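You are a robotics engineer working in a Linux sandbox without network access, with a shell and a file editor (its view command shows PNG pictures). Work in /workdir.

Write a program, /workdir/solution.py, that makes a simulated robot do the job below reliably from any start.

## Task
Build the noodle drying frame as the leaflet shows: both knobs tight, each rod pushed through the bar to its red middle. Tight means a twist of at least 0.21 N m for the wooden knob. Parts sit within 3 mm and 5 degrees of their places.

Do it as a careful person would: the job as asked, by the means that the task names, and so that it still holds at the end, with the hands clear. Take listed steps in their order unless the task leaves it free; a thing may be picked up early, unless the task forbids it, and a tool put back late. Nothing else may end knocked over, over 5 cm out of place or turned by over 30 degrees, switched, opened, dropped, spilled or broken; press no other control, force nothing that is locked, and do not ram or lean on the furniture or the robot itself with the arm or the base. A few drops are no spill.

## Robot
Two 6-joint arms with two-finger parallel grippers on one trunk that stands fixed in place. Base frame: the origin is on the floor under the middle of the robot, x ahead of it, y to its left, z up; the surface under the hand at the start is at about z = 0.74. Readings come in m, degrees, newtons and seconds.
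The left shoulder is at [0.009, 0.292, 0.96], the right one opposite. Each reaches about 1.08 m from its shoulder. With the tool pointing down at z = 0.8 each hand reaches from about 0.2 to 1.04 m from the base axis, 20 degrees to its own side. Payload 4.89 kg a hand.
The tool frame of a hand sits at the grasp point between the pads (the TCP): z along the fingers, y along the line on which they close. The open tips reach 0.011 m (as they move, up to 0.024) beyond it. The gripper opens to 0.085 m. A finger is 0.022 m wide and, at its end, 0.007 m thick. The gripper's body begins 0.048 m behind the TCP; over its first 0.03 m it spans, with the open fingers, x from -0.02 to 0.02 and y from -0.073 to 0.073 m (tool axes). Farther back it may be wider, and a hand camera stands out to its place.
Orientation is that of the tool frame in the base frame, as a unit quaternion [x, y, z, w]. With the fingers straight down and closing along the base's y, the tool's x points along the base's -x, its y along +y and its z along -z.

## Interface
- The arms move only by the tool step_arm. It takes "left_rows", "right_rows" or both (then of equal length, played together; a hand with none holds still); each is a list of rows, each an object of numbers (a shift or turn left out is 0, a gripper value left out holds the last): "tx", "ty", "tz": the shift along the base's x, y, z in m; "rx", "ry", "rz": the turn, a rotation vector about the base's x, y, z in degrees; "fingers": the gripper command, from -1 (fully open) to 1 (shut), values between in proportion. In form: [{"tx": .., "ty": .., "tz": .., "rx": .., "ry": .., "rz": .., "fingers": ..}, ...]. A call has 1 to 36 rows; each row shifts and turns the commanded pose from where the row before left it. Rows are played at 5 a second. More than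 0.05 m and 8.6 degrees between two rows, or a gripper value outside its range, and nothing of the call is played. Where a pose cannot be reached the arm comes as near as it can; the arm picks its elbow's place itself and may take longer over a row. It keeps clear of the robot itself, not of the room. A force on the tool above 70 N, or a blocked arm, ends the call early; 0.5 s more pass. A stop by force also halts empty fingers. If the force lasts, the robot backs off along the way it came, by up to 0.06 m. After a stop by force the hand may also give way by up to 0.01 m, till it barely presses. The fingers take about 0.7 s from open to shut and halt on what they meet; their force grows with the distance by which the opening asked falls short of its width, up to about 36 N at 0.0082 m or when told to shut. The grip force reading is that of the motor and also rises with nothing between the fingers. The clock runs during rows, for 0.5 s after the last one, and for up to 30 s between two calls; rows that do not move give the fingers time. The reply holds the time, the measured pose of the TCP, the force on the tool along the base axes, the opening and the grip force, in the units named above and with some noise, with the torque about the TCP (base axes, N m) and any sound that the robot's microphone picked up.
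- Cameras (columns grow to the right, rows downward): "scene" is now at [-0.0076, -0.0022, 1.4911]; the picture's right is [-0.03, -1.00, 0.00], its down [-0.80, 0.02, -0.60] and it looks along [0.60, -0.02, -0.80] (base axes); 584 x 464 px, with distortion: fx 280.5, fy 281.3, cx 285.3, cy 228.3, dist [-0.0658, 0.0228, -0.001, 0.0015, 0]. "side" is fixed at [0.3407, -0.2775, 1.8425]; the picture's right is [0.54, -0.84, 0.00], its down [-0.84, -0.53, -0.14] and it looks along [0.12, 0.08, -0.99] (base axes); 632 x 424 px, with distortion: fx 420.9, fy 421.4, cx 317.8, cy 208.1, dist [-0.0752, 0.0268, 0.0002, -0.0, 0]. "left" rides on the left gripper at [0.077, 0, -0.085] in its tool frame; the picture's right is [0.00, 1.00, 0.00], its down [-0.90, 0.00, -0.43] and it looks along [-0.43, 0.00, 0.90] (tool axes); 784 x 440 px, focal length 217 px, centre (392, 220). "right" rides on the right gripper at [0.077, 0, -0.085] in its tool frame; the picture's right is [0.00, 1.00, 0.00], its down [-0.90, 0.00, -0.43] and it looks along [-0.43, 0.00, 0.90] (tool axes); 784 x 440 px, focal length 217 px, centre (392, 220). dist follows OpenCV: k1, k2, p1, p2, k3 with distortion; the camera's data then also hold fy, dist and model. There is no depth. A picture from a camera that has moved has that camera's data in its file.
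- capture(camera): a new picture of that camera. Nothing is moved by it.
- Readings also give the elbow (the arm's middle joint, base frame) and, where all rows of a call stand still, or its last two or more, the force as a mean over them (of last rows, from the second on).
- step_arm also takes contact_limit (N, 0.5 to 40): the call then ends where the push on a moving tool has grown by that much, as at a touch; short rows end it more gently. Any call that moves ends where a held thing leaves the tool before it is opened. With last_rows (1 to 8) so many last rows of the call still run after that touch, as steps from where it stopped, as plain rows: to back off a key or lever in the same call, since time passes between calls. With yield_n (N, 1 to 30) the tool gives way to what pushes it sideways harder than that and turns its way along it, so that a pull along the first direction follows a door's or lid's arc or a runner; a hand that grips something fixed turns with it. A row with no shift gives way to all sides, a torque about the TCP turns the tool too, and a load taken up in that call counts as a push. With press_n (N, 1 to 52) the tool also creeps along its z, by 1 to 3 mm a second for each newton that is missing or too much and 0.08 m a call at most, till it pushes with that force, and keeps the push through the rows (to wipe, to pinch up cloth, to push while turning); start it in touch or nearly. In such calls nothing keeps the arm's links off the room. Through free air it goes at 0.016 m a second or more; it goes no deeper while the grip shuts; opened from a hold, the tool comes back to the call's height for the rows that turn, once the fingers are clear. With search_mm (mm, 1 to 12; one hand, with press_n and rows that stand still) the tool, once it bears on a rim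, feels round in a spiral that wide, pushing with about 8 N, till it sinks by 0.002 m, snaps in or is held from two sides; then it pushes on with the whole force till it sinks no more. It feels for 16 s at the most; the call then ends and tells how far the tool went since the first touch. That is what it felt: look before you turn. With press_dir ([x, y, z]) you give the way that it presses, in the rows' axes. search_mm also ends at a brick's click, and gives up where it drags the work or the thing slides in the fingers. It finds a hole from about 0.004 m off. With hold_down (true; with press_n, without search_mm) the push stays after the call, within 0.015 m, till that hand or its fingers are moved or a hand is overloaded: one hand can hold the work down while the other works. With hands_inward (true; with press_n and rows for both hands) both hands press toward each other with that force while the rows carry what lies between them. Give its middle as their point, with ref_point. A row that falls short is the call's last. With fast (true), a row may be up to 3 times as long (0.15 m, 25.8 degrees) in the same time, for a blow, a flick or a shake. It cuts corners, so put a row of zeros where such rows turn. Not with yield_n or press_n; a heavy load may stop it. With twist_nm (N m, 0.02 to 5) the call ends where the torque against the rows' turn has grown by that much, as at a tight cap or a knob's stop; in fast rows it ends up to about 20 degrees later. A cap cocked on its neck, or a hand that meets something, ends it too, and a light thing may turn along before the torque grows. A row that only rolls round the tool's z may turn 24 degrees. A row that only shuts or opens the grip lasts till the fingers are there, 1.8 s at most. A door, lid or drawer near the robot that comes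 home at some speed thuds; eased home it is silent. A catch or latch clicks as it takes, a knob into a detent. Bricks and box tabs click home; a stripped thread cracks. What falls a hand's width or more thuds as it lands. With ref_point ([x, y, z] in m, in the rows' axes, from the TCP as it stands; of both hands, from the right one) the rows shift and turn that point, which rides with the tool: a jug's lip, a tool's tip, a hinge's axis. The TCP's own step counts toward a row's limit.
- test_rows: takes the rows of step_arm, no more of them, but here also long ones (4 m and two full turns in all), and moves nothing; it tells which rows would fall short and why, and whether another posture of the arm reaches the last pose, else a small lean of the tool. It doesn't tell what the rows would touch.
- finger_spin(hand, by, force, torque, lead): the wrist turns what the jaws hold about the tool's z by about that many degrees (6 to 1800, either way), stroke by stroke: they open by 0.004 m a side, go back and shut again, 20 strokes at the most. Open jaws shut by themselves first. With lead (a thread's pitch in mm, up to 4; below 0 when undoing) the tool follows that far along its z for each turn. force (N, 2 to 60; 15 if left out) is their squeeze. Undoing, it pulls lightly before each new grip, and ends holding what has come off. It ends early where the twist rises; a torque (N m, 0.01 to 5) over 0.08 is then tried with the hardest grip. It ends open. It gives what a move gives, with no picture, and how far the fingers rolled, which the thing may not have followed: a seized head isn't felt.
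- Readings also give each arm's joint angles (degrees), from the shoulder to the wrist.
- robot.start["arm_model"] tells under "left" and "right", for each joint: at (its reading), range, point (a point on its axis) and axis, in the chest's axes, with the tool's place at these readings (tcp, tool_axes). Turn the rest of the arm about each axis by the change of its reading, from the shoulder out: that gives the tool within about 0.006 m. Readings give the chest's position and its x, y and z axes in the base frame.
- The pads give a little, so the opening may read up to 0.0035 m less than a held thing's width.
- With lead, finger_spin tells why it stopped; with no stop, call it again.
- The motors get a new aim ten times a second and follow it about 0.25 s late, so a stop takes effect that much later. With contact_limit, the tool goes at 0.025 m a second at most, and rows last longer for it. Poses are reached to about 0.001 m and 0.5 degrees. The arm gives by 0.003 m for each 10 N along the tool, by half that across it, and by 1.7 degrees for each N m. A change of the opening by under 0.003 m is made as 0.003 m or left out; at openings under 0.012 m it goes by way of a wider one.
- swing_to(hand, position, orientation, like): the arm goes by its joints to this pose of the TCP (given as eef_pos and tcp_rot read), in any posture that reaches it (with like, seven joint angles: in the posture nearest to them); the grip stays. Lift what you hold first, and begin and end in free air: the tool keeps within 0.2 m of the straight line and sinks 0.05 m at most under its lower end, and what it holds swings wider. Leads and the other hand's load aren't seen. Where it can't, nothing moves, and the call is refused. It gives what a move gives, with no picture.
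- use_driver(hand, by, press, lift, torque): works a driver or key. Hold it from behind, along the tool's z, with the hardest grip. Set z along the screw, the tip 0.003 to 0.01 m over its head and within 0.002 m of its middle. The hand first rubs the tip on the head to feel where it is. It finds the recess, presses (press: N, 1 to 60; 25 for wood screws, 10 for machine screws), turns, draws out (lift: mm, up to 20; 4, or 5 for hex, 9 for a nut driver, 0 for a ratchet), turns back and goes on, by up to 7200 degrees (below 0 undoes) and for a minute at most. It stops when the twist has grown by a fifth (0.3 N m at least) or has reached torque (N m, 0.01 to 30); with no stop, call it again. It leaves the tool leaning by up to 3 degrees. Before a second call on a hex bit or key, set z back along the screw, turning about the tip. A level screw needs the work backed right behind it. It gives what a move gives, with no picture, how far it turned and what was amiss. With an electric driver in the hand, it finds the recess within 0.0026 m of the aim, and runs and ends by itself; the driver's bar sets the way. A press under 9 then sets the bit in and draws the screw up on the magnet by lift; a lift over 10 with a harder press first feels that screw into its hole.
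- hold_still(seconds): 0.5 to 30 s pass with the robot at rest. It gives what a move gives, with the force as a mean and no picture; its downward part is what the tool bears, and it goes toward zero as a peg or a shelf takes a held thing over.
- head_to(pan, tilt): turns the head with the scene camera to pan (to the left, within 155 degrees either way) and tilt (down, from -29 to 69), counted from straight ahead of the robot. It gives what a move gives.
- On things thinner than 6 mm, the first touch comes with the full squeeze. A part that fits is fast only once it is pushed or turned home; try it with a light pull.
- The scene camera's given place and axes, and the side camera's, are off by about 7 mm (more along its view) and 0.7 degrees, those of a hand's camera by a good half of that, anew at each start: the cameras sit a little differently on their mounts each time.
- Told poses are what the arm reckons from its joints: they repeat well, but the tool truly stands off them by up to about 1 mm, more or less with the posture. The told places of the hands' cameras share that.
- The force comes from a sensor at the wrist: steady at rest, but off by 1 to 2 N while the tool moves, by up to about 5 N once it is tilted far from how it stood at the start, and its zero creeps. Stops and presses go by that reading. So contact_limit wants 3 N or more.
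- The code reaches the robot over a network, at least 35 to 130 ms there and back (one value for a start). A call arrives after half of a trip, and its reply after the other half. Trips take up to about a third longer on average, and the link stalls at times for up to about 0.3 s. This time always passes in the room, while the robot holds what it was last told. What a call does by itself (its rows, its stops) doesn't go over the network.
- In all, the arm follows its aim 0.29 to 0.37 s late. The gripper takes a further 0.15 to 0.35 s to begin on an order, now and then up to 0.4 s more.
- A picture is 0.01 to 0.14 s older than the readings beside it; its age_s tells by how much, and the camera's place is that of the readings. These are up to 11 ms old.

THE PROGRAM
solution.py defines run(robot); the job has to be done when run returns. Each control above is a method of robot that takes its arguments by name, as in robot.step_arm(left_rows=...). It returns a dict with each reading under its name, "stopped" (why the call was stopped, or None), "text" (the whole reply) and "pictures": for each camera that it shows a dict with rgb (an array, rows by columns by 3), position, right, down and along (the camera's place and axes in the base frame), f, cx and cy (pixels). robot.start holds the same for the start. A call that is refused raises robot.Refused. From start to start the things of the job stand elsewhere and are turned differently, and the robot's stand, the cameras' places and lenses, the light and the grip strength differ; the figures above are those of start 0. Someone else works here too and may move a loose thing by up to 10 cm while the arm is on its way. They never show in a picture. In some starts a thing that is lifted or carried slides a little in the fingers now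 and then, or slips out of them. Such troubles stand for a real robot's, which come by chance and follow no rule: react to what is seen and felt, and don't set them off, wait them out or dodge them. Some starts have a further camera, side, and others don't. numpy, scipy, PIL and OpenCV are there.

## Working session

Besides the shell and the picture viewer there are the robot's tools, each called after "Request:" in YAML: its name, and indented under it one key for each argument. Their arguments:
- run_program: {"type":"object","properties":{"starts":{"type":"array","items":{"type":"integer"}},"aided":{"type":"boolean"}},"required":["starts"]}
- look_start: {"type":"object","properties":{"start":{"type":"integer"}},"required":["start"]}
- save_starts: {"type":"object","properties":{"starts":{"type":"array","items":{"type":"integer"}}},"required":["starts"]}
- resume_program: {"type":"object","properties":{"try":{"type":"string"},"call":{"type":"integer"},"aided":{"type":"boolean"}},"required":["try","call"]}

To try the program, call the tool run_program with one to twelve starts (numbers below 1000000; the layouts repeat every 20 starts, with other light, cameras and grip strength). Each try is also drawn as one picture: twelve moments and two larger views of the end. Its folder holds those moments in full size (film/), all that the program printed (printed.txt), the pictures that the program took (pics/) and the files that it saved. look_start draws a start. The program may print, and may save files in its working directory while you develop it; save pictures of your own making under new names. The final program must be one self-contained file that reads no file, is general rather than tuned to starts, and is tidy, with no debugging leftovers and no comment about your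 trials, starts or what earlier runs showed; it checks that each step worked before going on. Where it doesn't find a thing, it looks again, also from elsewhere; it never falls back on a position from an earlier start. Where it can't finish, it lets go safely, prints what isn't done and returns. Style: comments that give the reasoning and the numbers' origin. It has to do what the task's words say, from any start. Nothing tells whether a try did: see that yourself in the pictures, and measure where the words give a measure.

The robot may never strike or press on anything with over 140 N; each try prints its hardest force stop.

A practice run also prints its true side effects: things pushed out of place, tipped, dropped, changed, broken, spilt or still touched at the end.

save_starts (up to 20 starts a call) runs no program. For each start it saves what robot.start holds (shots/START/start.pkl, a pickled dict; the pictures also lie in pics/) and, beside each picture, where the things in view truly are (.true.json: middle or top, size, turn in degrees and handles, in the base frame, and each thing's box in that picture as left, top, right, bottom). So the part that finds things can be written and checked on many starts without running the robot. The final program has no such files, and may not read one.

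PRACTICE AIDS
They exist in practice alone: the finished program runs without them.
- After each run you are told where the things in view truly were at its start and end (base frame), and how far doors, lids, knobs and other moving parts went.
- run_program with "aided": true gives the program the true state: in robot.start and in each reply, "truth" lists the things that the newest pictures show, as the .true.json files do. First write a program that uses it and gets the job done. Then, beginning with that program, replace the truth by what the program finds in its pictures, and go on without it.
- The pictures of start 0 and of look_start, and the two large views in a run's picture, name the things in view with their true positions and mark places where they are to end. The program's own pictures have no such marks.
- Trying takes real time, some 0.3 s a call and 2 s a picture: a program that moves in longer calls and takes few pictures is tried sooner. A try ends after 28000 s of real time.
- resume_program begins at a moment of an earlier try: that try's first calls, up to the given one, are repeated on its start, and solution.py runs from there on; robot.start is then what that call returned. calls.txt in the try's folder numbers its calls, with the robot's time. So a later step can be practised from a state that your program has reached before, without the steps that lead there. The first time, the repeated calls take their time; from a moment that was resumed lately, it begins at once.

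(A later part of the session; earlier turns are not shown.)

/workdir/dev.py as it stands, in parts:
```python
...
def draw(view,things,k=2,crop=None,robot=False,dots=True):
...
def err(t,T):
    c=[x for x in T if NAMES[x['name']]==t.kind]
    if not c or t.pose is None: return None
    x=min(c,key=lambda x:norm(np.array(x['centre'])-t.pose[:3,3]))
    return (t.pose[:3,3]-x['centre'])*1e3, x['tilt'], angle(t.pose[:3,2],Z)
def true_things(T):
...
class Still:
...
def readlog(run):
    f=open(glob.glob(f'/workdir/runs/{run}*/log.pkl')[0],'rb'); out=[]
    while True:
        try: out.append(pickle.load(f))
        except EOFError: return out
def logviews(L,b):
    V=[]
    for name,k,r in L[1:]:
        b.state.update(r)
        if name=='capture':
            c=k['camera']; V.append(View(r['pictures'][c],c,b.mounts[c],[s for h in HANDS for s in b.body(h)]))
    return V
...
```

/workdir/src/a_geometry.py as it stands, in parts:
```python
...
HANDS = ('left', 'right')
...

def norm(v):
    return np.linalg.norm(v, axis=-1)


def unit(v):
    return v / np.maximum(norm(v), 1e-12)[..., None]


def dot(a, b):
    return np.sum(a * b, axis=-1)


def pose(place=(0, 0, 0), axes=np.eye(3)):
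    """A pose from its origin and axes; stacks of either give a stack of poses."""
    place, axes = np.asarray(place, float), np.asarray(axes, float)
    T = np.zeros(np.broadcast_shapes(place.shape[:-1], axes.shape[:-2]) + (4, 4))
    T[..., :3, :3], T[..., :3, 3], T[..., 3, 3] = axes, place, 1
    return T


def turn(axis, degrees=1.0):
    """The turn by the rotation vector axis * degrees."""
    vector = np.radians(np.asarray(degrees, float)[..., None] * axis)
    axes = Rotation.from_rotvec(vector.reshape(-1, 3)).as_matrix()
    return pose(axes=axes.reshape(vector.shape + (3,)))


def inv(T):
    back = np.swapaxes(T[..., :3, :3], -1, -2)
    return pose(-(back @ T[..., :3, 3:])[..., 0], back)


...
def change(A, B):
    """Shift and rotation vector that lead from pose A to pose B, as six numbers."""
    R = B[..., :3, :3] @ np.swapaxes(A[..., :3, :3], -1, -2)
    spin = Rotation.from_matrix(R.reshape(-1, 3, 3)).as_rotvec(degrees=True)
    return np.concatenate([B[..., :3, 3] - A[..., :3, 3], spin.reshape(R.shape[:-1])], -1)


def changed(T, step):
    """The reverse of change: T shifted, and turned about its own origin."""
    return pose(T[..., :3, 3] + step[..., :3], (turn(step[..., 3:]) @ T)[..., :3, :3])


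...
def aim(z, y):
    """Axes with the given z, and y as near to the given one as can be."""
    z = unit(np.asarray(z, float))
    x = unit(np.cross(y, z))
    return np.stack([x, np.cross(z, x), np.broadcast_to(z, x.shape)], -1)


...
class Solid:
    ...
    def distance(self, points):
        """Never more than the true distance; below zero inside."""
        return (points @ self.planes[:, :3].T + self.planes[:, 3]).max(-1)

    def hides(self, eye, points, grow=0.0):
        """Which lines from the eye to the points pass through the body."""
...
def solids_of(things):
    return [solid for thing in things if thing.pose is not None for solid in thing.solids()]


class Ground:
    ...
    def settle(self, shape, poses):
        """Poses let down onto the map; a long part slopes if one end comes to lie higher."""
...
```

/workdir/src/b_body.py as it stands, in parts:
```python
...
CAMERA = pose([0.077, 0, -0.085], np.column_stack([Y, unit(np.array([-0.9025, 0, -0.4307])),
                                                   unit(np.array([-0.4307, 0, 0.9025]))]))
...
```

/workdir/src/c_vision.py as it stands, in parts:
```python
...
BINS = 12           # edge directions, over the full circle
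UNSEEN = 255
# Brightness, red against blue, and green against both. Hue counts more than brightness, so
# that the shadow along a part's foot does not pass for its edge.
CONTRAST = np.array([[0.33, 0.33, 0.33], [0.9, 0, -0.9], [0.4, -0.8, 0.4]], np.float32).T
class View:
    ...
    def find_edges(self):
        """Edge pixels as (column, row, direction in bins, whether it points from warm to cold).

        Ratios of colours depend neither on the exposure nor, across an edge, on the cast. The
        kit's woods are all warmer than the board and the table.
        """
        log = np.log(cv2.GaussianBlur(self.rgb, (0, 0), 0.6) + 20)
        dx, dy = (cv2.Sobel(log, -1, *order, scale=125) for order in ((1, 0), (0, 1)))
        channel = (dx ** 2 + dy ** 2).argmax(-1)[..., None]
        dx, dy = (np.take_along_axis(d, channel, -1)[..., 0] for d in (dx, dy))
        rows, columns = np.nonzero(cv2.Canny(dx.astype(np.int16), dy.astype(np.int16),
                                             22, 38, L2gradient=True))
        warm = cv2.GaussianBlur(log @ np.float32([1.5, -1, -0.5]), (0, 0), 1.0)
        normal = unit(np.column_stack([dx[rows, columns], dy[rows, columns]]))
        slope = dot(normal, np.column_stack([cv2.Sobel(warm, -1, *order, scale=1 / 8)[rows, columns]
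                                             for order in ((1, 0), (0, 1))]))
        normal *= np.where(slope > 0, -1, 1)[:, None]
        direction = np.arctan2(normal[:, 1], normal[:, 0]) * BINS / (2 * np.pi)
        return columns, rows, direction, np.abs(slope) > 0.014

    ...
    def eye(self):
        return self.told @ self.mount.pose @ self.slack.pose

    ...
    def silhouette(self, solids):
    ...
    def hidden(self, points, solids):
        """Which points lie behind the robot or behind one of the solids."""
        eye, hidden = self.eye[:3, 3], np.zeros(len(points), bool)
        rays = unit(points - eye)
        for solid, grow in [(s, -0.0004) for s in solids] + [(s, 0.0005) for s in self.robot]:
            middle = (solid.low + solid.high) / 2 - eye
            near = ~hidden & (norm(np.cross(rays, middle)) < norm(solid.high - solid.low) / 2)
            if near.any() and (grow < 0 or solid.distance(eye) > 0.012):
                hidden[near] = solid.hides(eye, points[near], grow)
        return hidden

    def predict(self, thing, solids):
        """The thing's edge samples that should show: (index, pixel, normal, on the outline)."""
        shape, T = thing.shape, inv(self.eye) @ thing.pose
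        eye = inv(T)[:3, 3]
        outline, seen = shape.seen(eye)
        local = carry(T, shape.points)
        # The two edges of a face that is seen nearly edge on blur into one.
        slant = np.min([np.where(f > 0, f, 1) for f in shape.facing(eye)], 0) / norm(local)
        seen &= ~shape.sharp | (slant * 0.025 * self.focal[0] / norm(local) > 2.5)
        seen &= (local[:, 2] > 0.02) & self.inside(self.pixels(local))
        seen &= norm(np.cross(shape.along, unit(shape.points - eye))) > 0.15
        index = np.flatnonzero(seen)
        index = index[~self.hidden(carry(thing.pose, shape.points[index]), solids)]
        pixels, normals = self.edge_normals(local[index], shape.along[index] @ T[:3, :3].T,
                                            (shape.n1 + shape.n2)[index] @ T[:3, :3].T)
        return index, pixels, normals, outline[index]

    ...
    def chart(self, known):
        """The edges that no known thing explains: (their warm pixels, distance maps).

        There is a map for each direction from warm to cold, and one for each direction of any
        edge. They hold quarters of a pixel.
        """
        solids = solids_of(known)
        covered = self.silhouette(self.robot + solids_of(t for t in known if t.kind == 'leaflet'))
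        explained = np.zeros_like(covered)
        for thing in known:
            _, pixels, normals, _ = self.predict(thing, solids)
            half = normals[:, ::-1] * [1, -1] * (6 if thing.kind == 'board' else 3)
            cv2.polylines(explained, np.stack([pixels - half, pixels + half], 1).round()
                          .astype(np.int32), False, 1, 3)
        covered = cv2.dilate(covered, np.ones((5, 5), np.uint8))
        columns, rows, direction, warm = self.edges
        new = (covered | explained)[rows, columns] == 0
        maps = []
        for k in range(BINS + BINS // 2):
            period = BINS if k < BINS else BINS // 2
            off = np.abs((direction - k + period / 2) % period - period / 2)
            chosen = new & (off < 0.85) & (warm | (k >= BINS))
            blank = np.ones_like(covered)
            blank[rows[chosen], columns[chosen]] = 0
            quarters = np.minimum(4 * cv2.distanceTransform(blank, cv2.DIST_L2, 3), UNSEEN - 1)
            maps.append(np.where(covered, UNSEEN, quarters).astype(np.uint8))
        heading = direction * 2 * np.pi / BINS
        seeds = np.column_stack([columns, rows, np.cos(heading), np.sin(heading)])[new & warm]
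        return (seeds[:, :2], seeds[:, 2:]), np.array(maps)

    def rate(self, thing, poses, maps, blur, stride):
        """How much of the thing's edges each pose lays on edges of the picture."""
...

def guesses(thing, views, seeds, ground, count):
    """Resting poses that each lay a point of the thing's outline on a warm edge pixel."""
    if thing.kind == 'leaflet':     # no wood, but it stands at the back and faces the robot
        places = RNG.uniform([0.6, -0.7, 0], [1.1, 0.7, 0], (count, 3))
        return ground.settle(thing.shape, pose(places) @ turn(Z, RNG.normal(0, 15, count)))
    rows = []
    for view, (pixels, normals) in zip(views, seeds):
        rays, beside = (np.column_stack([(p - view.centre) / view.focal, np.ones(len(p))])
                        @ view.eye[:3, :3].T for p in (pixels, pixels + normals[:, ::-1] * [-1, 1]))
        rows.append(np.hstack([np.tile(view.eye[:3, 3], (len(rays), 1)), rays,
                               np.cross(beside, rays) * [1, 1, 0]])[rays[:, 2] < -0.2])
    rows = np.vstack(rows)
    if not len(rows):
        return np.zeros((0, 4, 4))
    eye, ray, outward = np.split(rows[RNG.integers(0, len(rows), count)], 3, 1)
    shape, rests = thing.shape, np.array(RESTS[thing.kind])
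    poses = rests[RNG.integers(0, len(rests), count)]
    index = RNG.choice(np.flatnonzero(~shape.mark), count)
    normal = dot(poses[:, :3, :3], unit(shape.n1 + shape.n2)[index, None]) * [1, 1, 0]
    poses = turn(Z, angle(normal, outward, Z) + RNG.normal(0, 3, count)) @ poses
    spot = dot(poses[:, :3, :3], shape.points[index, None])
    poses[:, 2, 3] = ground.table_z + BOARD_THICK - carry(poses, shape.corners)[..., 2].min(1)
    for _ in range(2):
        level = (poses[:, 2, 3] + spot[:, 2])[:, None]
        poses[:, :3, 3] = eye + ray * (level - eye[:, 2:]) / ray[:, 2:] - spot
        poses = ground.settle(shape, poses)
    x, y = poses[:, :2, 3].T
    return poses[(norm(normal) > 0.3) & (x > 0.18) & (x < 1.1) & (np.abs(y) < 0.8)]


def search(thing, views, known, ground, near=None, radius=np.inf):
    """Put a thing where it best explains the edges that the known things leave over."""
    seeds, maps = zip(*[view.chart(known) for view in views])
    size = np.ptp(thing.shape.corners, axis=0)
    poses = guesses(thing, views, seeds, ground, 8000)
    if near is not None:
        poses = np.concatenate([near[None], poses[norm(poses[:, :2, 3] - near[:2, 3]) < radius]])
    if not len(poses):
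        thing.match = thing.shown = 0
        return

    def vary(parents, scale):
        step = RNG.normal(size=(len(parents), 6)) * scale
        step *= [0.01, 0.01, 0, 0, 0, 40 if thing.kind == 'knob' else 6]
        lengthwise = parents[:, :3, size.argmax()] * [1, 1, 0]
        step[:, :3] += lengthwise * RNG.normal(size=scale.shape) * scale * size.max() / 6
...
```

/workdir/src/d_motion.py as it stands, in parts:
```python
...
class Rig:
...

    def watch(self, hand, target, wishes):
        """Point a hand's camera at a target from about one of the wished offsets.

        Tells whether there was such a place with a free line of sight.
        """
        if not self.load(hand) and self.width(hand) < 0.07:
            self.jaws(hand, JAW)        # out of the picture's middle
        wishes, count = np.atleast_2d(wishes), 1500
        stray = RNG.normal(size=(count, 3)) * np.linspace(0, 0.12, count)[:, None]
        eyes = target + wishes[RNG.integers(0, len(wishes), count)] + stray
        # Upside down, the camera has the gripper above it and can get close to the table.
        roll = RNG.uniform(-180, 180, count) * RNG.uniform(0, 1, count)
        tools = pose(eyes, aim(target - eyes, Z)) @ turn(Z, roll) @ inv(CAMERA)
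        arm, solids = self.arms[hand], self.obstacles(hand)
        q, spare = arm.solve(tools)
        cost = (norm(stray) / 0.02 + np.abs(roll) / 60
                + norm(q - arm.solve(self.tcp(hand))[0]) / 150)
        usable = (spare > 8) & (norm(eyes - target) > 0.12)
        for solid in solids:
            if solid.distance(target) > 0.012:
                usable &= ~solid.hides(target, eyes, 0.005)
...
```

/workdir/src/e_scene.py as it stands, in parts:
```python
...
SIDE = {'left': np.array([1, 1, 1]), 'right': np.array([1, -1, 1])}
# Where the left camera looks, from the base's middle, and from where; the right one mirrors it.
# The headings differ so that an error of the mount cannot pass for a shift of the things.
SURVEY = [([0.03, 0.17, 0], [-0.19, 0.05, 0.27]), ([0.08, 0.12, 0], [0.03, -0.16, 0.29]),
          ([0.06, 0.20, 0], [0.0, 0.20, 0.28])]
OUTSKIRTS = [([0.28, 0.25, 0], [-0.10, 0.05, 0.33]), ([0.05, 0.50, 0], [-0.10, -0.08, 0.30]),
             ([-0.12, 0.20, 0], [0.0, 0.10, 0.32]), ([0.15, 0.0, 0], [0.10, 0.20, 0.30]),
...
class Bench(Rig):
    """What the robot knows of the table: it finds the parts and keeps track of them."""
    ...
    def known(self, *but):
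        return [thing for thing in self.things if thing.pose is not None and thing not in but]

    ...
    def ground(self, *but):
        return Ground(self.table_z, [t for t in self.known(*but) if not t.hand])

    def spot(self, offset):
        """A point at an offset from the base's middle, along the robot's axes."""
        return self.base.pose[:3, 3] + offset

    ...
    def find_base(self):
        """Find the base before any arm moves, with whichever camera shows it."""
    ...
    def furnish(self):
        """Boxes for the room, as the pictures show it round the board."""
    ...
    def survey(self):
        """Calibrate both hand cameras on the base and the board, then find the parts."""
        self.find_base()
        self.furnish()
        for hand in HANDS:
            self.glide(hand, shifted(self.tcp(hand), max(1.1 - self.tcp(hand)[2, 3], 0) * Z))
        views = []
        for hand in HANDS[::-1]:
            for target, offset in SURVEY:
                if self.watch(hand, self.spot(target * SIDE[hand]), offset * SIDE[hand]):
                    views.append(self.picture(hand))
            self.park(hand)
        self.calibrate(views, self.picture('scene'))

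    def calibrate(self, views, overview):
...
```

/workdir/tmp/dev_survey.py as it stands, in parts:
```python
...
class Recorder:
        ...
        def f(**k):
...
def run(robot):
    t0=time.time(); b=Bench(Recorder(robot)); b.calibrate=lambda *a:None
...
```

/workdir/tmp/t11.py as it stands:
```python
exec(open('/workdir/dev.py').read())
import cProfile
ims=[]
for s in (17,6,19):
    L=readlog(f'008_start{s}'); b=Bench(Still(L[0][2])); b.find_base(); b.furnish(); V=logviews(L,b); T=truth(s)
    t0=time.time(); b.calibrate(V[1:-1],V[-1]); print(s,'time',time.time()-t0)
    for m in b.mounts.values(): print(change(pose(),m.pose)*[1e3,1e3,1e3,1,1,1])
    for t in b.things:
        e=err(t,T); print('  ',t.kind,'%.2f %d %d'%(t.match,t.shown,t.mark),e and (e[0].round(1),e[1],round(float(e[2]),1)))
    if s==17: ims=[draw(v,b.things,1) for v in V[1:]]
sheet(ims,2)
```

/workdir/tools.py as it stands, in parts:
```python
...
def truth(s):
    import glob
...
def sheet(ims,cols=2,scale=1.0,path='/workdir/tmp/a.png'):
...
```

View /workdir/tmp/a.png

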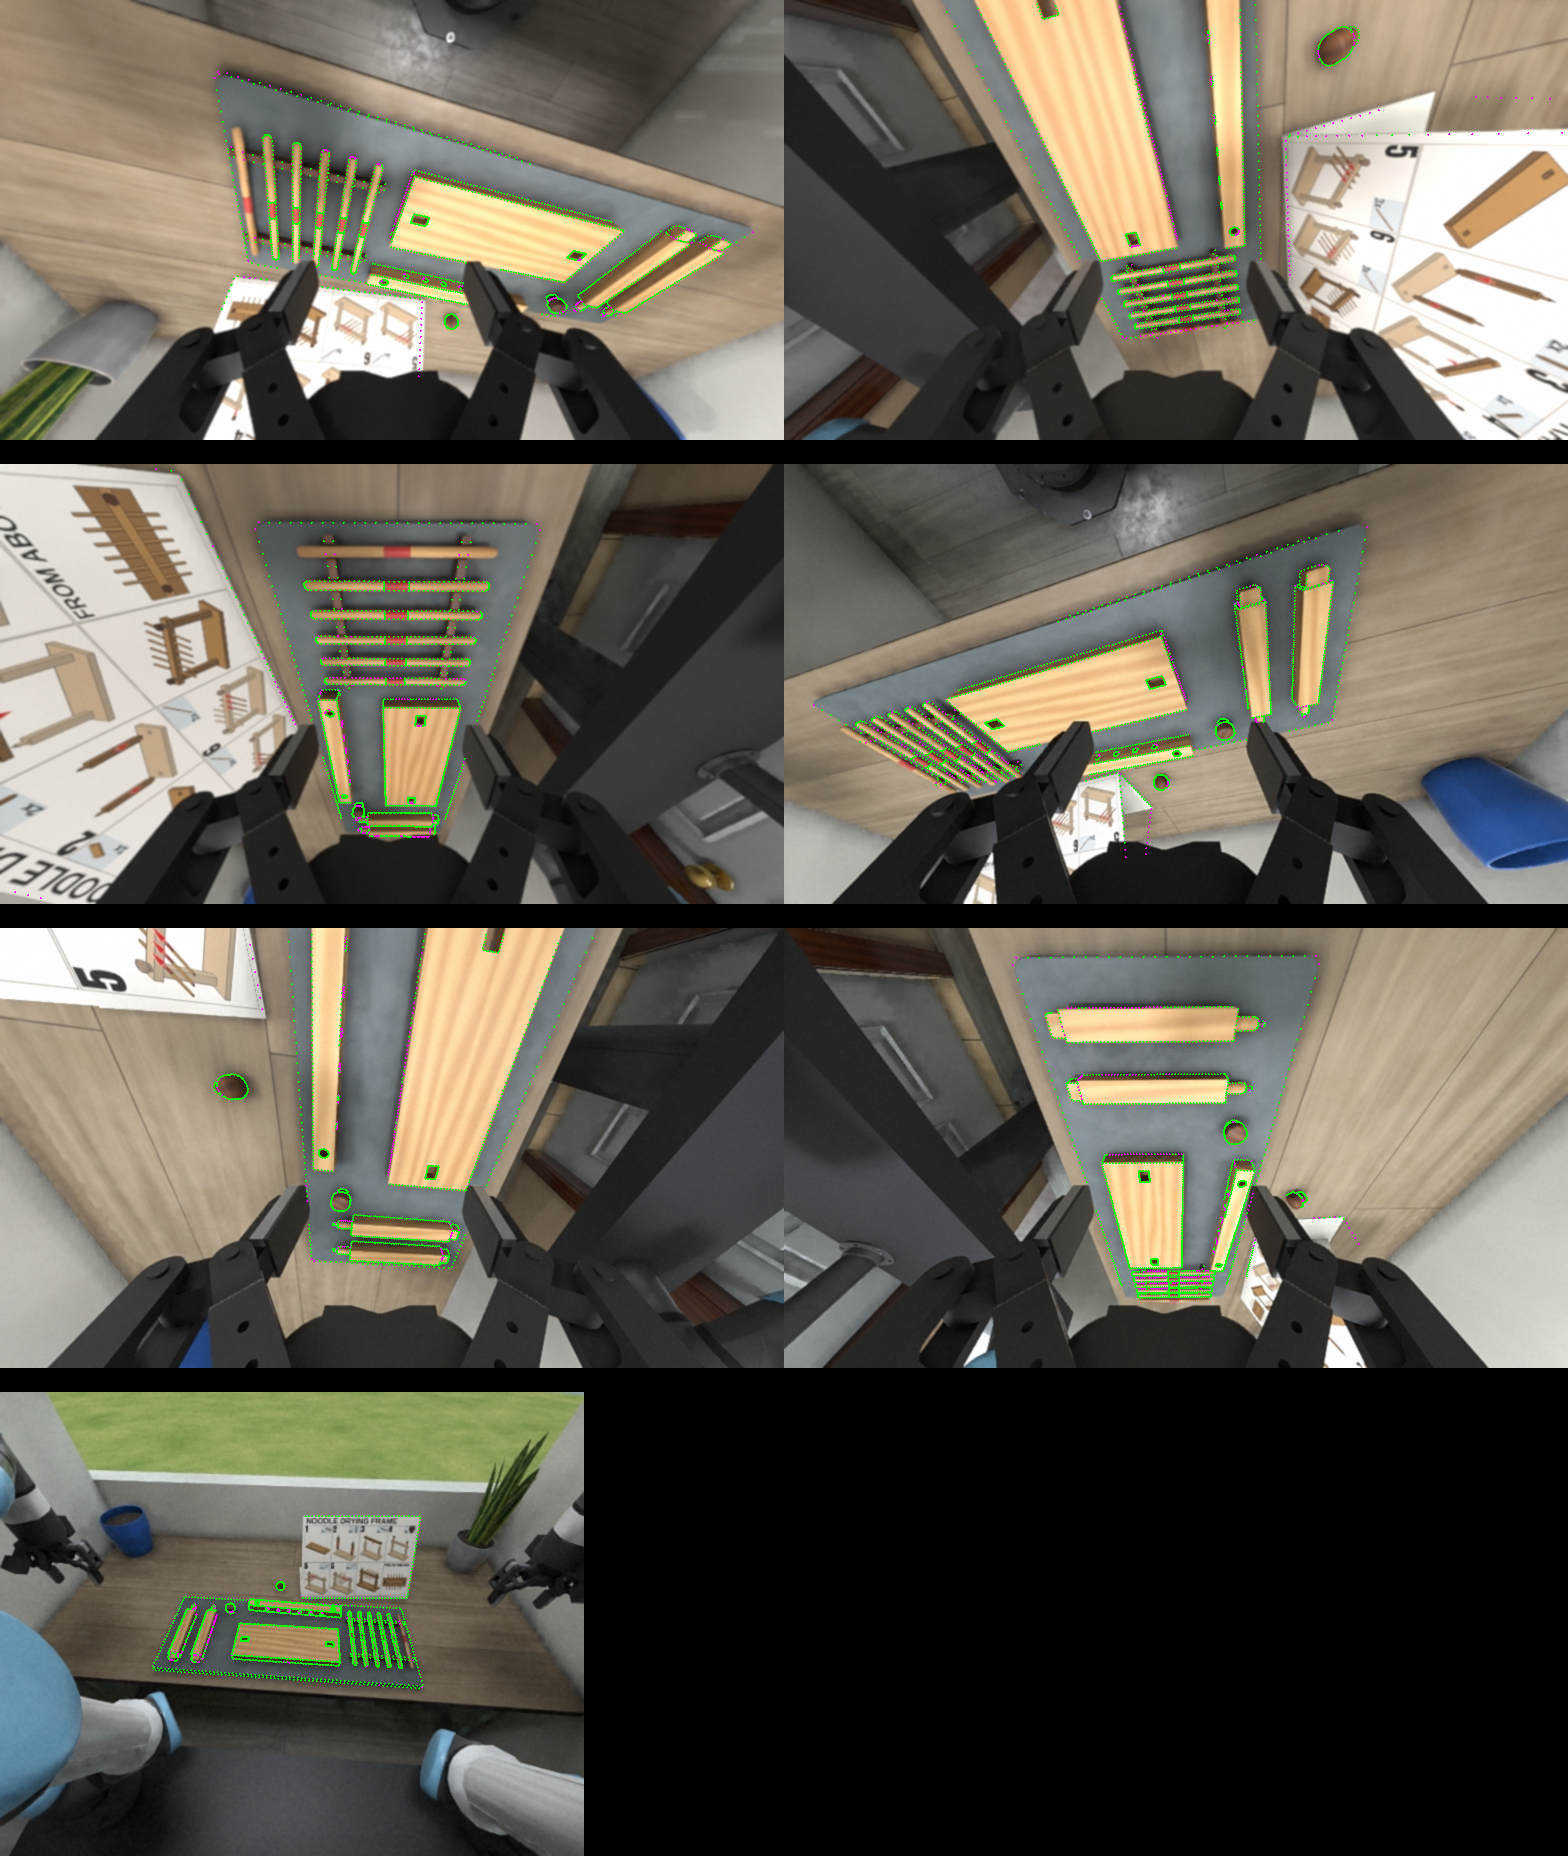

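```bash
cd /workdir && cat > tmp/t12.py <<'E'
exec(open('/workdir/dev.py').read())
def sigma(S):
    rows=[]
    for k,h in enumerate(HANDS):
        for target,off,roll in S:
            t=np.array(target)*SIDE[h]; o=np.array(off)*SIDE[h]
            C=pose(t+o,aim(-o,Z))@turn(Z,roll*SIDE[h][1])
            J=np.zeros((6,18)); f=lambda m,b: change(pose(),inv(C)@inv(changed(pose(),b))@C@changed(pose(),m))
            e=np.diag([1e-4]*3+[1e-2]*3)
            for i in range(6):
                J[:,6*k+i]=f(e[i],e[i]*0)/e[i,i]; J[:,12+i]=f(e[i]*0,e[i])/e[i,i]
            rows.append(J/np.array([.0006]*3+[.09]*3)[:,None])
    J=np.vstack(rows); P=np.diag(np.array(([.004]*3+[.4]*3)*2+[.02,.02,.005,.3,.3,3])**-2.)
    return (np.sqrt(np.diag(np.linalg.inv(J.T@J+P)))*np.tile([1e3]*3+[1]*3,3)).round(2)[[0,1,2,3,4,5,12,13,14,15,16,17]]
S=[(a,b,0) for a,b in SURVEY]; print(sigma(S))
print(sigma(S+[([0,0.05,0],[-0.12,0.12,0.2],180)]))
print(sigma(S+[([0,0.05,0],[-0.0,0.18,0.2],180)]))
print(sigma([(S[0][0],S[0][1],180),S[1],S[2]]))
print(sigma([(S[0][0],S[0][1],180),S[1],S[2],([0,0.05,0],[-0.0,0.18,0.2],180)]))
print(sigma([(S[0][0],S[0][1],180),S[1],(S[2][0],S[2][1],180),([0.03,0.1,0],[-0.1,0.1,0.25],0)]))
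E
python3 tmp/t12.py
cat > tmp/t13.py <<'E'
exec(open('/workdir/dev.py').read())
s=19
L=readlog(f'008_start{s}'); b=Bench(Still(L[0][2])); b.find_base(); b.furnish(); V=logviews(L,b); T=truth(s)
import cProfile,pstats
cProfile.run('b.calibrate(V[1:-1],V[-1])','/tmp/p'); pstats.Stats('/tmp/p').sort_stats('cumtime').print_stats(22)
V=V[1:-1]; ims=[]
for v in V:
    (px,n),maps=v.chart(b.known()); im=draw(v,[],1); im[px[:,1].astype(int),px[:,0].astype(int)]=(255,0,255); ims.append(im); print(len(px))
sheet(ims,2)
for t in b.parts:
    if t.pose is None:
        u=min([u for u in true_things(T) if u.kind==t.kind],key=lambda u:u.pose[1,3])
        print(t.kind,[ (v.rate(u,u.pose[None],v.chart(b.known())[1],1.2,1)[0].round(),v.rate(u,b.ground().settle(u.shape,u.pose[None]),v.chart(b.known())[1],1.2,1)[0].round()) for v in V], change(u.pose,b.ground().settle(u.shape,u.pose[None])))
E
python3 tmp/t13.py | cut -c1-200
```

```text
[0.48 1.25 1.86 0.05 0.07 0.08 0.31 0.32 2.21 0.03 0.04 0.08]
[0.31 0.32 0.49 0.04 0.05 0.06 0.27 0.26 0.43 0.03 0.03 0.04]
[0.31 0.32 0.45 0.05 0.05 0.05 0.27 0.28 0.4  0.03 0.03 0.04]
[0.37 0.38 0.55 0.05 0.05 0.06 0.33 0.32 0.49 0.03 0.04 0.04]
[0.32 0.31 0.44 0.05 0.05 0.05 0.28 0.29 0.36 0.03 0.03 0.03]
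[0.32 0.32 0.48 0.05 0.05 0.06 0.29 0.27 0.42 0.03 0.03 0.04]
Fri Jan  1 19:20:40 2027    /tmp/p

         8901859 function calls in 17.707 seconds

   Ordered by: cumulative time
   List reduced from 281 to 22 due to restriction <22>

   ncalls  tottime  percall  cumtime  percall filename:lineno(function)
        1    0.000    0.000   17.707   17.707 {built-in method builtins.exec}
        1    0.000    0.000   17.707   17.707 <string>:1(<module>)
        1    0.000    0.000   17.707   17.707 /workdir/src/e_scene.py:81(calibrate)
       12    0.007    0.001   15.384    1.282 /workdir/src/e_scene.py:104(seek)
       12    0.004    0.000   15.371    1.281 /workdir/src/c_vision.py:295(search)
       19    0.224    0.012    7.469    0.393 /workdir/src/c_vision.py:175(breed)
      143    0.002    0.000    6.684    0.047 {built-in method builtins.sum}
      638    2.096    0.003    6.674    0.010 /workdir/src/c_vision.py:153(rate)
      544    0.008    0.000    6.624    0.012 /workdir/src/c_vision.py:182(<genexpr>)
       74    1.041    0.014    5.473    0.074 /workdir/src/c_vision.py:123(chart)
     1268    0.080    0.000    5.107    0.004 /workdir/src/c_vision.py:87(predict)
     1268    0.448    0.000    4.550    0.004 /workdir/src/c_vision.py:76(hidden)
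       46    0.075    0.002    3.636    0.079 /workdir/src/c_vision.py:199(fit)
     1332    2.269    0.002    2.269    0.002 {distanceTransform}
   311840    2.248    0.000    2.248    0.000 {method 'reduce' of 'numpy.ufunc' objects}
   160197    0.102    0.000    1.928    0.000 /workdir/src/a_geometry.py:24(norm)
     2552    0.702    0.000    1.804    0.001 /workdir/src/c_vision.py:159(<genexpr>)
     1906    0.093    0.000    1.773    0.001 /workdir/src/c_vision.py:104(edge_normals)
        7    0.002    0.000    1.369    0.196 /workdir/src/c_vision.py:341(register)


6407
4297
4888
5840
5031
5149
bar [(np.float64(29.0), np.float64(39.0)), (np.float64(61.0), np.float64(79.0)), (np.float64(66.0), np.float64(71.0)), (np.float64(66.0), np.float64(68.0)), (np.float64(81.0), np.float64(78.0)), (np.f
rod [(np.float64(54.0), np.float64(18.0)), (np.float64(-9.0), np.float64(-13.0)), (np.float64(57.0), np.float64(53.0)), (np.float64(16.0), np.float64(-2.0)), (np.float64(0.0), np.float64(0.0)), (np.fl
```

View /workdir/tmp/a.png

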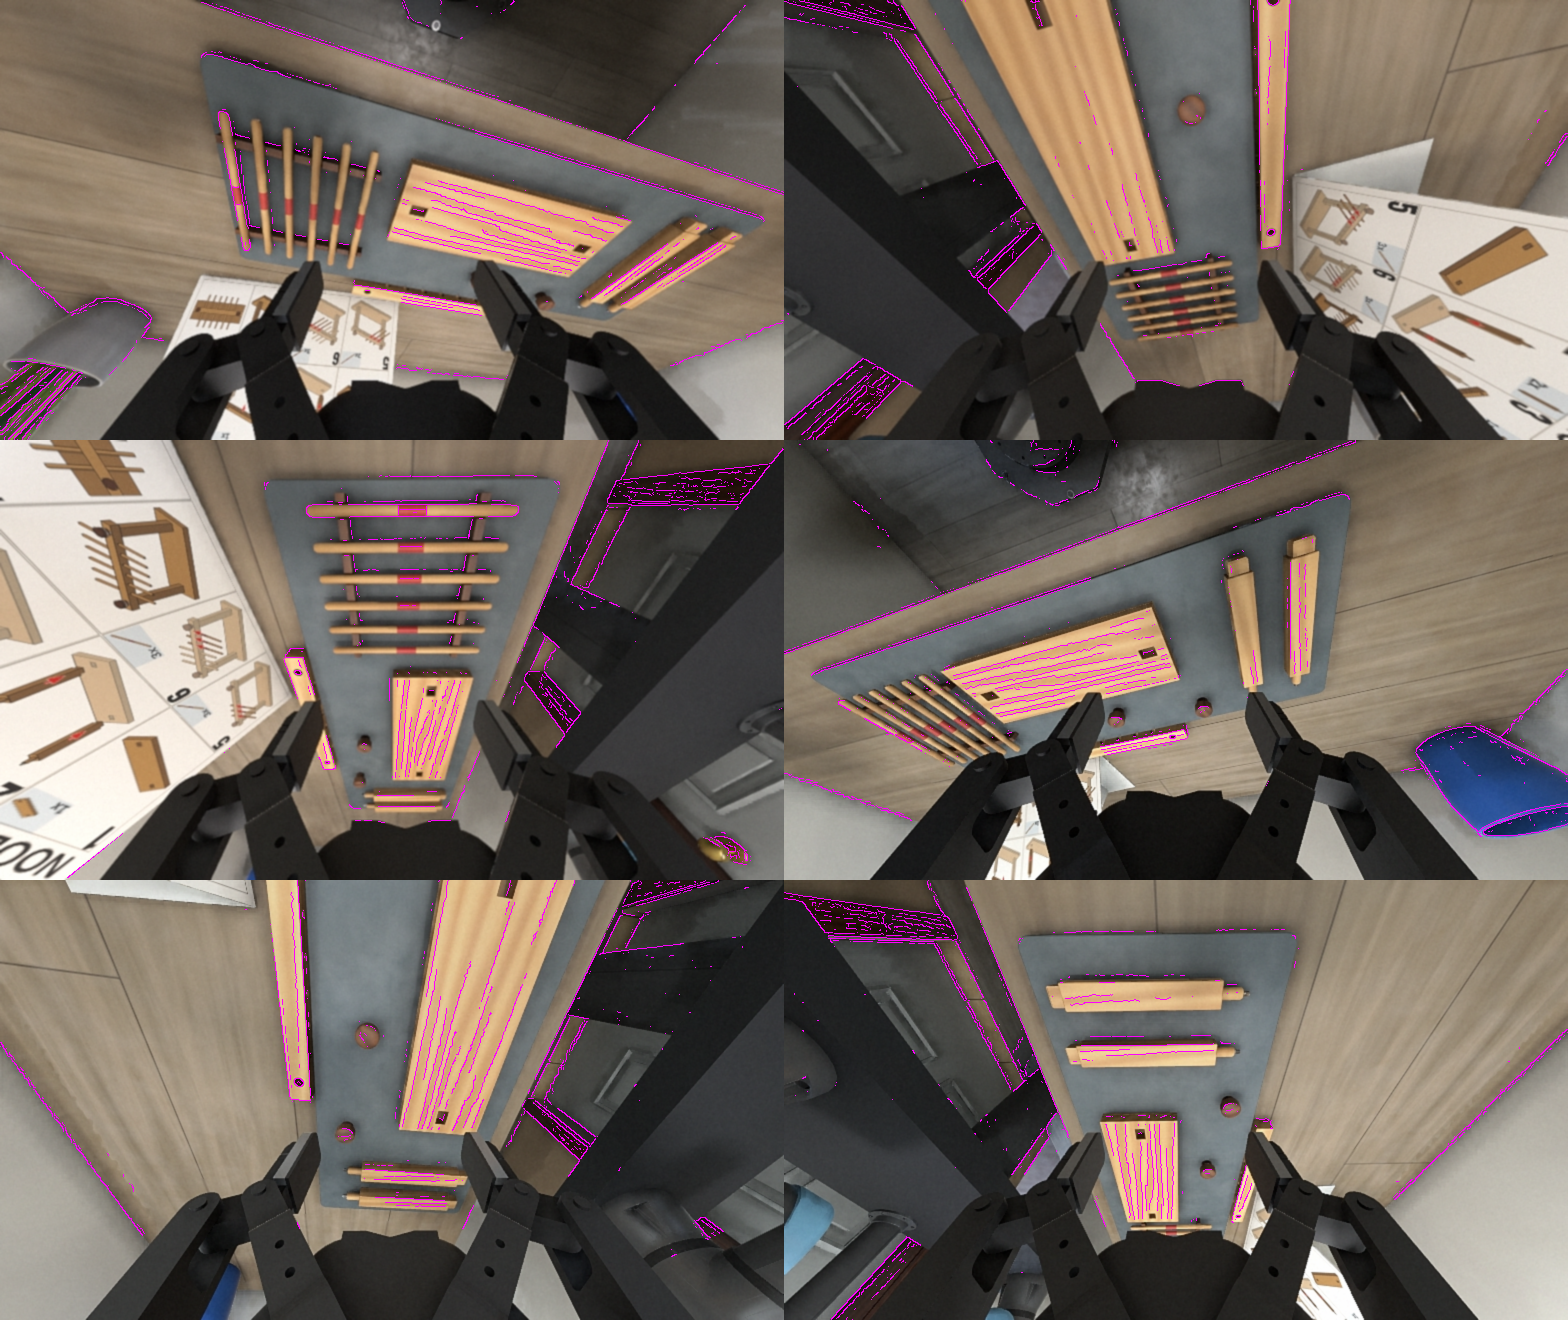

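```bash
cd /workdir && python3 - <<'E'
p='src/a_geometry.py'; s=open(p).read()
s=s.replace('''def norm(v):
    return np.linalg.norm(v, axis=-1)


def unit(v):
    return v / np.maximum(norm(v), 1e-12)[..., None]


def dot(a, b):
    return np.sum(a * b, axis=-1)
''','''def dot(a, b):
    return np.einsum('...i,...i', a, b)


def norm(v):
    return np.sqrt(dot(v, v))


def unit(v):
    return v / np.maximum(norm(v), 1e-12)[..., None]
''')
open(p,'w').write(s)
p='src/c_vision.py'; s=open(p).read()
old=s[s.index("        eye, hidden = self.eye[:3, 3], np.zeros(len(points), bool)"):s.index("    def predict(self, thing, solids):")]
new='''        eye, hidden, both = self.eye[:3, 3], np.zeros(len(points), bool), solids + self.robot
        low, high = np.array([(solid.low, solid.high) for solid in both]).swapaxes(0, 1)
        middles = (low + high) / 2 - eye
        # A line has to meet the ball round a solid to meet the solid.
        near = dot(middles, middles) - (unit(points - eye) @ middles.T) ** 2 < \\
            dot(high - low, high - low) / 4
        for k in np.flatnonzero(near.any(0)):
            which = near[:, k] & ~hidden
            if which.any() and (k < len(solids) or both[k].distance(eye) > 0.012):
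                hidden[which] = both[k].hides(eye, points[which],
                                              -0.0004 if k < len(solids) else 0.0005)
        return hidden

'''
s=s.replace(old,new)
s=s.replace('''        """Edge pixels as (column, row, direction in bins, whether it points from warm to cold).
''','''        """Edge pixels as (column, row, direction in bins, whether from warm to cold, strength).
''')
s=s.replace('''        normal = unit(np.column_stack([dx[rows, columns], dy[rows, columns]]))
''','''        gradient = np.column_stack([dx[rows, columns], dy[rows, columns]])
        normal = unit(gradient)
''')
s=s.replace("return columns, rows, direction, np.abs(slope) > 0.014","return columns, rows, direction, np.abs(slope) > 0.014, norm(gradient)")
s=s.replace('''        columns, rows, direction, warm = self.edges
        new = (covered | explained)[rows, columns] == 0
''','''        columns, rows, direction, warm, strength = self.edges
        # The grain of the known wooden things is fainter than the edge of a part on them.
        wood = self.silhouette(solids_of(t for t in known if t.kind != 'board'))[rows, columns]
        new = ((covered | explained)[rows, columns] == 0) & (strength > GRAIN * wood)
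''')
s=s.replace("UNSEEN = 255\n","UNSEEN = 255\nGRAIN = 90.0\n")
s=s.replace('''        rows.append(np.hstack([np.tile(view.eye[:3, 3], (len(rays), 1)), rays,
                               np.cross(beside, rays) * [1, 1, 0]])[rays[:, 2] < -0.2])
''','''        eye = np.tile(view.eye[:3, 3], (len(rays), 1))
        hits = eye + rays * (ground.table_z - eye[:, 2:]) / np.minimum(rays[:, 2:], -0.01)
        useful = (rays[:, 2] < -0.2) & (norm(hits[:, :2] - middle) < radius) & on_table(hits)
        rows.append(np.hstack([eye, rays, np.cross(beside, rays) * [1, 1, 0]])[useful])
''')
s=s.replace('''    x, y = poses[:, :2, 3].T
    return poses[(norm(normal) > 0.3) & (x > 0.18) & (x < 1.1) & (np.abs(y) < 0.8)]
''','''    return poses[(norm(normal) > 0.3) & on_table(poses[:, :3, 3])]
''')
s=s.replace('''def guesses(thing, views, seeds, ground, count):
''','''def on_table(points):
    return (points[:, 0] > 0.18) & (points[:, 0] < 1.1) & (np.abs(points[:, 1]) < 0.9)


def guesses(thing, views, seeds, ground, middle, radius, count=6000):
''')
s=s.replace('''    poses = guesses(thing, views, seeds, ground, 8000)
    if near is not None:
        poses = np.concatenate([near[None], poses[norm(poses[:, :2, 3] - near[:2, 3]) < radius]])
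''','''    poses = guesses(thing, views, seeds, ground, 0 if near is None else near[:2, 3], radius)
    if near is not None:
        poses = np.concatenate([near[None], poses])
''')
open(p,'w').write(s)
p='src/d_motion.py'; s=open(p).read()
s=s.replace("def watch(self, hand, target, wishes):","def watch(self, hand, target, wishes, upright=False):")
s=s.replace("@ turn(Z, roll) @ inv(CAMERA)","@ turn(Z, roll + 180 * upright) @ inv(CAMERA)")
open(p,'w').write(s)
p='src/e_scene.py'; s=open(p).read()
s=s.replace('''# The headings differ so that an error of the mount cannot pass for a shift of the things.
SURVEY = [([0.03, 0.17, 0], [-0.19, 0.05, 0.27]), ([0.08, 0.12, 0], [0.03, -0.16, 0.29]),
          ([0.06, 0.20, 0], [0.0, 0.20, 0.28])]
''','''# The headings differ, and the last view is taken upright with the hand laid far over, so that
# no error of the mount can pass for a shift of the things.
SURVEY = [([0.03, 0.17, 0], [-0.19, 0.05, 0.27]), ([0.08, 0.12, 0], [0.03, -0.16, 0.29]),
          ([0.06, 0.20, 0], [0.0, 0.20, 0.28]), ([0.03, 0.08, 0], [-0.06, 0.17, 0.24])]
''')
s=s.replace('''            for target, offset in SURVEY:
                if self.watch(hand, self.spot(target * SIDE[hand]), offset * SIDE[hand]):
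''','''            for k, (target, offset) in enumerate(SURVEY, 1):
                if self.watch(hand, self.spot(target * SIDE[hand]), offset * SIDE[hand],
                              upright=k == len(SURVEY)):
''')
open(p,'w').write(s)
E
python3 tmp/t11.py | grep -v "^\["
```

```text
17 time 11.872886180877686
   base 0.88 1658 212 (array([ 0.9, -0.2, -3. ]), 0, 0.3)
   board 0.88 898 0 (array([  1.1,   0.4, -11.4]), 0, 0.1)
   leaflet 1.00 95 97 (array([ 3.9, -2. , -4.5]), 0, 0.2)
   bar 0.84 1195 823 (array([ 1.9,  0.3, -3. ]), 0, 89.9)
   post 0.88 843 396 (array([-0.2,  0.3, -3.2]), 90, 89.9)
   post 0.82 719 288 (array([-0.3,  0.5, -3.3]), 90, 89.9)
   rod 0.97 506 253 (array([ 2.1,  0.1, -2.8]), 90, 89.8)
   rod 0.89 510 256 (array([ 1.8,  0.2, -2.8]), 90, 90.1)
   rod 0.86 504 228 (array([ 1.9,  0.3, -2.7]), 90, 90.2)
   rod 0.86 512 212 (array([ 1.7,  0.2, -2.8]), 90, 90.1)
   rod 0.95 500 181 (array([ 2. ,  0.1, -2.8]), 90, 90.2)
   rod 0.92 503 127 (array([ 2.2,  0. , -3. ]), 90, 90.2)
   knob 0.89 395 225 (array([ 0.3,  0.5, -2.4]), 0, 0.6)
   knob 0.90 326 207 (array([ 1.2,  0.9, -2.7]), 70, 70.7)
6 time 11.719969511032104
   base 0.92 1605 214 (array([ 0. , -0.3,  2. ]), 0, 0.1)
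   board 0.89 725 0 (array([ 0.1, -0.2, -6.3]), 0, 0.0)
   leaflet 0.99 110 92 None
   bar 0.93 1405 843 (array([0.1, 0.3, 2. ]), 0, 90.0)
   post 0.85 623 324 (array([-0.8, -0.4,  2.2]), 90, 90.0)
   post 0.84 608 270 (array([-1. , -0.2,  2.2]), 90, 90.0)
   rod 0.84 479 248 (array([0.7, 0.1, 2.1]), 90, 90.0)
   rod 0.87 473 243 (array([0.8, 0.1, 1.9]), 90, 90.0)
   rod 0.80 482 205 (array([0.6, 0.1, 2.1]), 90, 89.9)
   rod 0.91 403 187 (array([1. , 0.2, 1.9]), 90, 90.0)
   rod 0.88 455 183 (array([0.8, 0.3, 2.1]), 90, 90.0)
   rod 0.94 313 132 (array([1. , 0.1, 1.9]), 90, 90.1)
   knob 0.96 398 192 (array([-0.1, -0.6,  2.7]), 0, 0.3)
   knob 0.63 206 95 None
19 time 11.600253343582153
   base 0.95 1712 210 (array([-0.1, -0.7, -1.2]), 0, 0.0)
   board 0.91 843 0 (array([-0.1, -0.4, -9.5]), 0, 0.0)
   leaflet 1.00 95 100 (array([ 1. , -0.4, -2.9]), 0, 0.6)
   bar 0.88 1213 397 (array([ 0.1, -0. , -1.3]), 0, 90.1)
   post 0.91 824 429 (array([-1. , -0.8, -1.2]), 90, 90.0)
   post 0.90 720 330 (array([-1.1, -0.6, -1.2]), 90, 90.0)
   rod 0.91 396 220 (array([ 0.6, -0.1, -0.9]), 90, 90.0)
   rod 0.90 453 221 (array([ 0.5, -0.2, -0.9]), 90, 90.0)
   rod 0.90 409 216 (array([ 0.8, -0.3, -1.1]), 90, 90.0)
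   rod 0.93 413 213 (array([ 0.9, -0.2, -1.1]), 90, 90.0)
   rod 0.94 387 200 (array([ 0.7, -0.2, -1. ]), 90, 90.0)
   rod 0.91 421 137 (array([ 1. , -0.3, -1.2]), 90, 90.0)
   knob 0.97 382 251 (array([-0.1, -0.4, -0.6]), 0, 0.9)
   knob 0.93 346 211 (array([-0.6, -0.4, -0.7]), 0, 0.7)
```

```bash
cd /workdir && cat > tmp/t13.py <<'E'
exec(open('/workdir/dev.py').read())
s=6
L=readlog(f'008_start{s}'); b=Bench(Still(L[0][2])); b.find_base(); b.furnish(); V=logviews(L,b); T=truth(s)
b.calibrate(V[1:-1],V[-1]); V=V[1:-1]
k=b.parts[-1]; search(k,V,b.known(k),b.ground()); print(k.pose,k.match,k.shown,err(k,T))
c=np.array([.427,.384,.758])
sheet([draw(v,b.things,6,(c,400,400)) for v in V[3:]]+[draw(v,[],6,(c,400,400)) for v in V[3:]],3)
E
python3 tmp/t13.py
```

```text
[[-0.094   0.983  -0.1579  0.4262]
 [-0.4264 -0.1831 -0.8858  0.387 ]
 [-0.8996 -0.0159  0.4364  0.7605]
 [ 0.      0.      0.      1.    ]] 0.6780742723114637 196 (array([-0.8432,  3.0392,  4.5111]), 5, np.float64(64.12596762274647))
```

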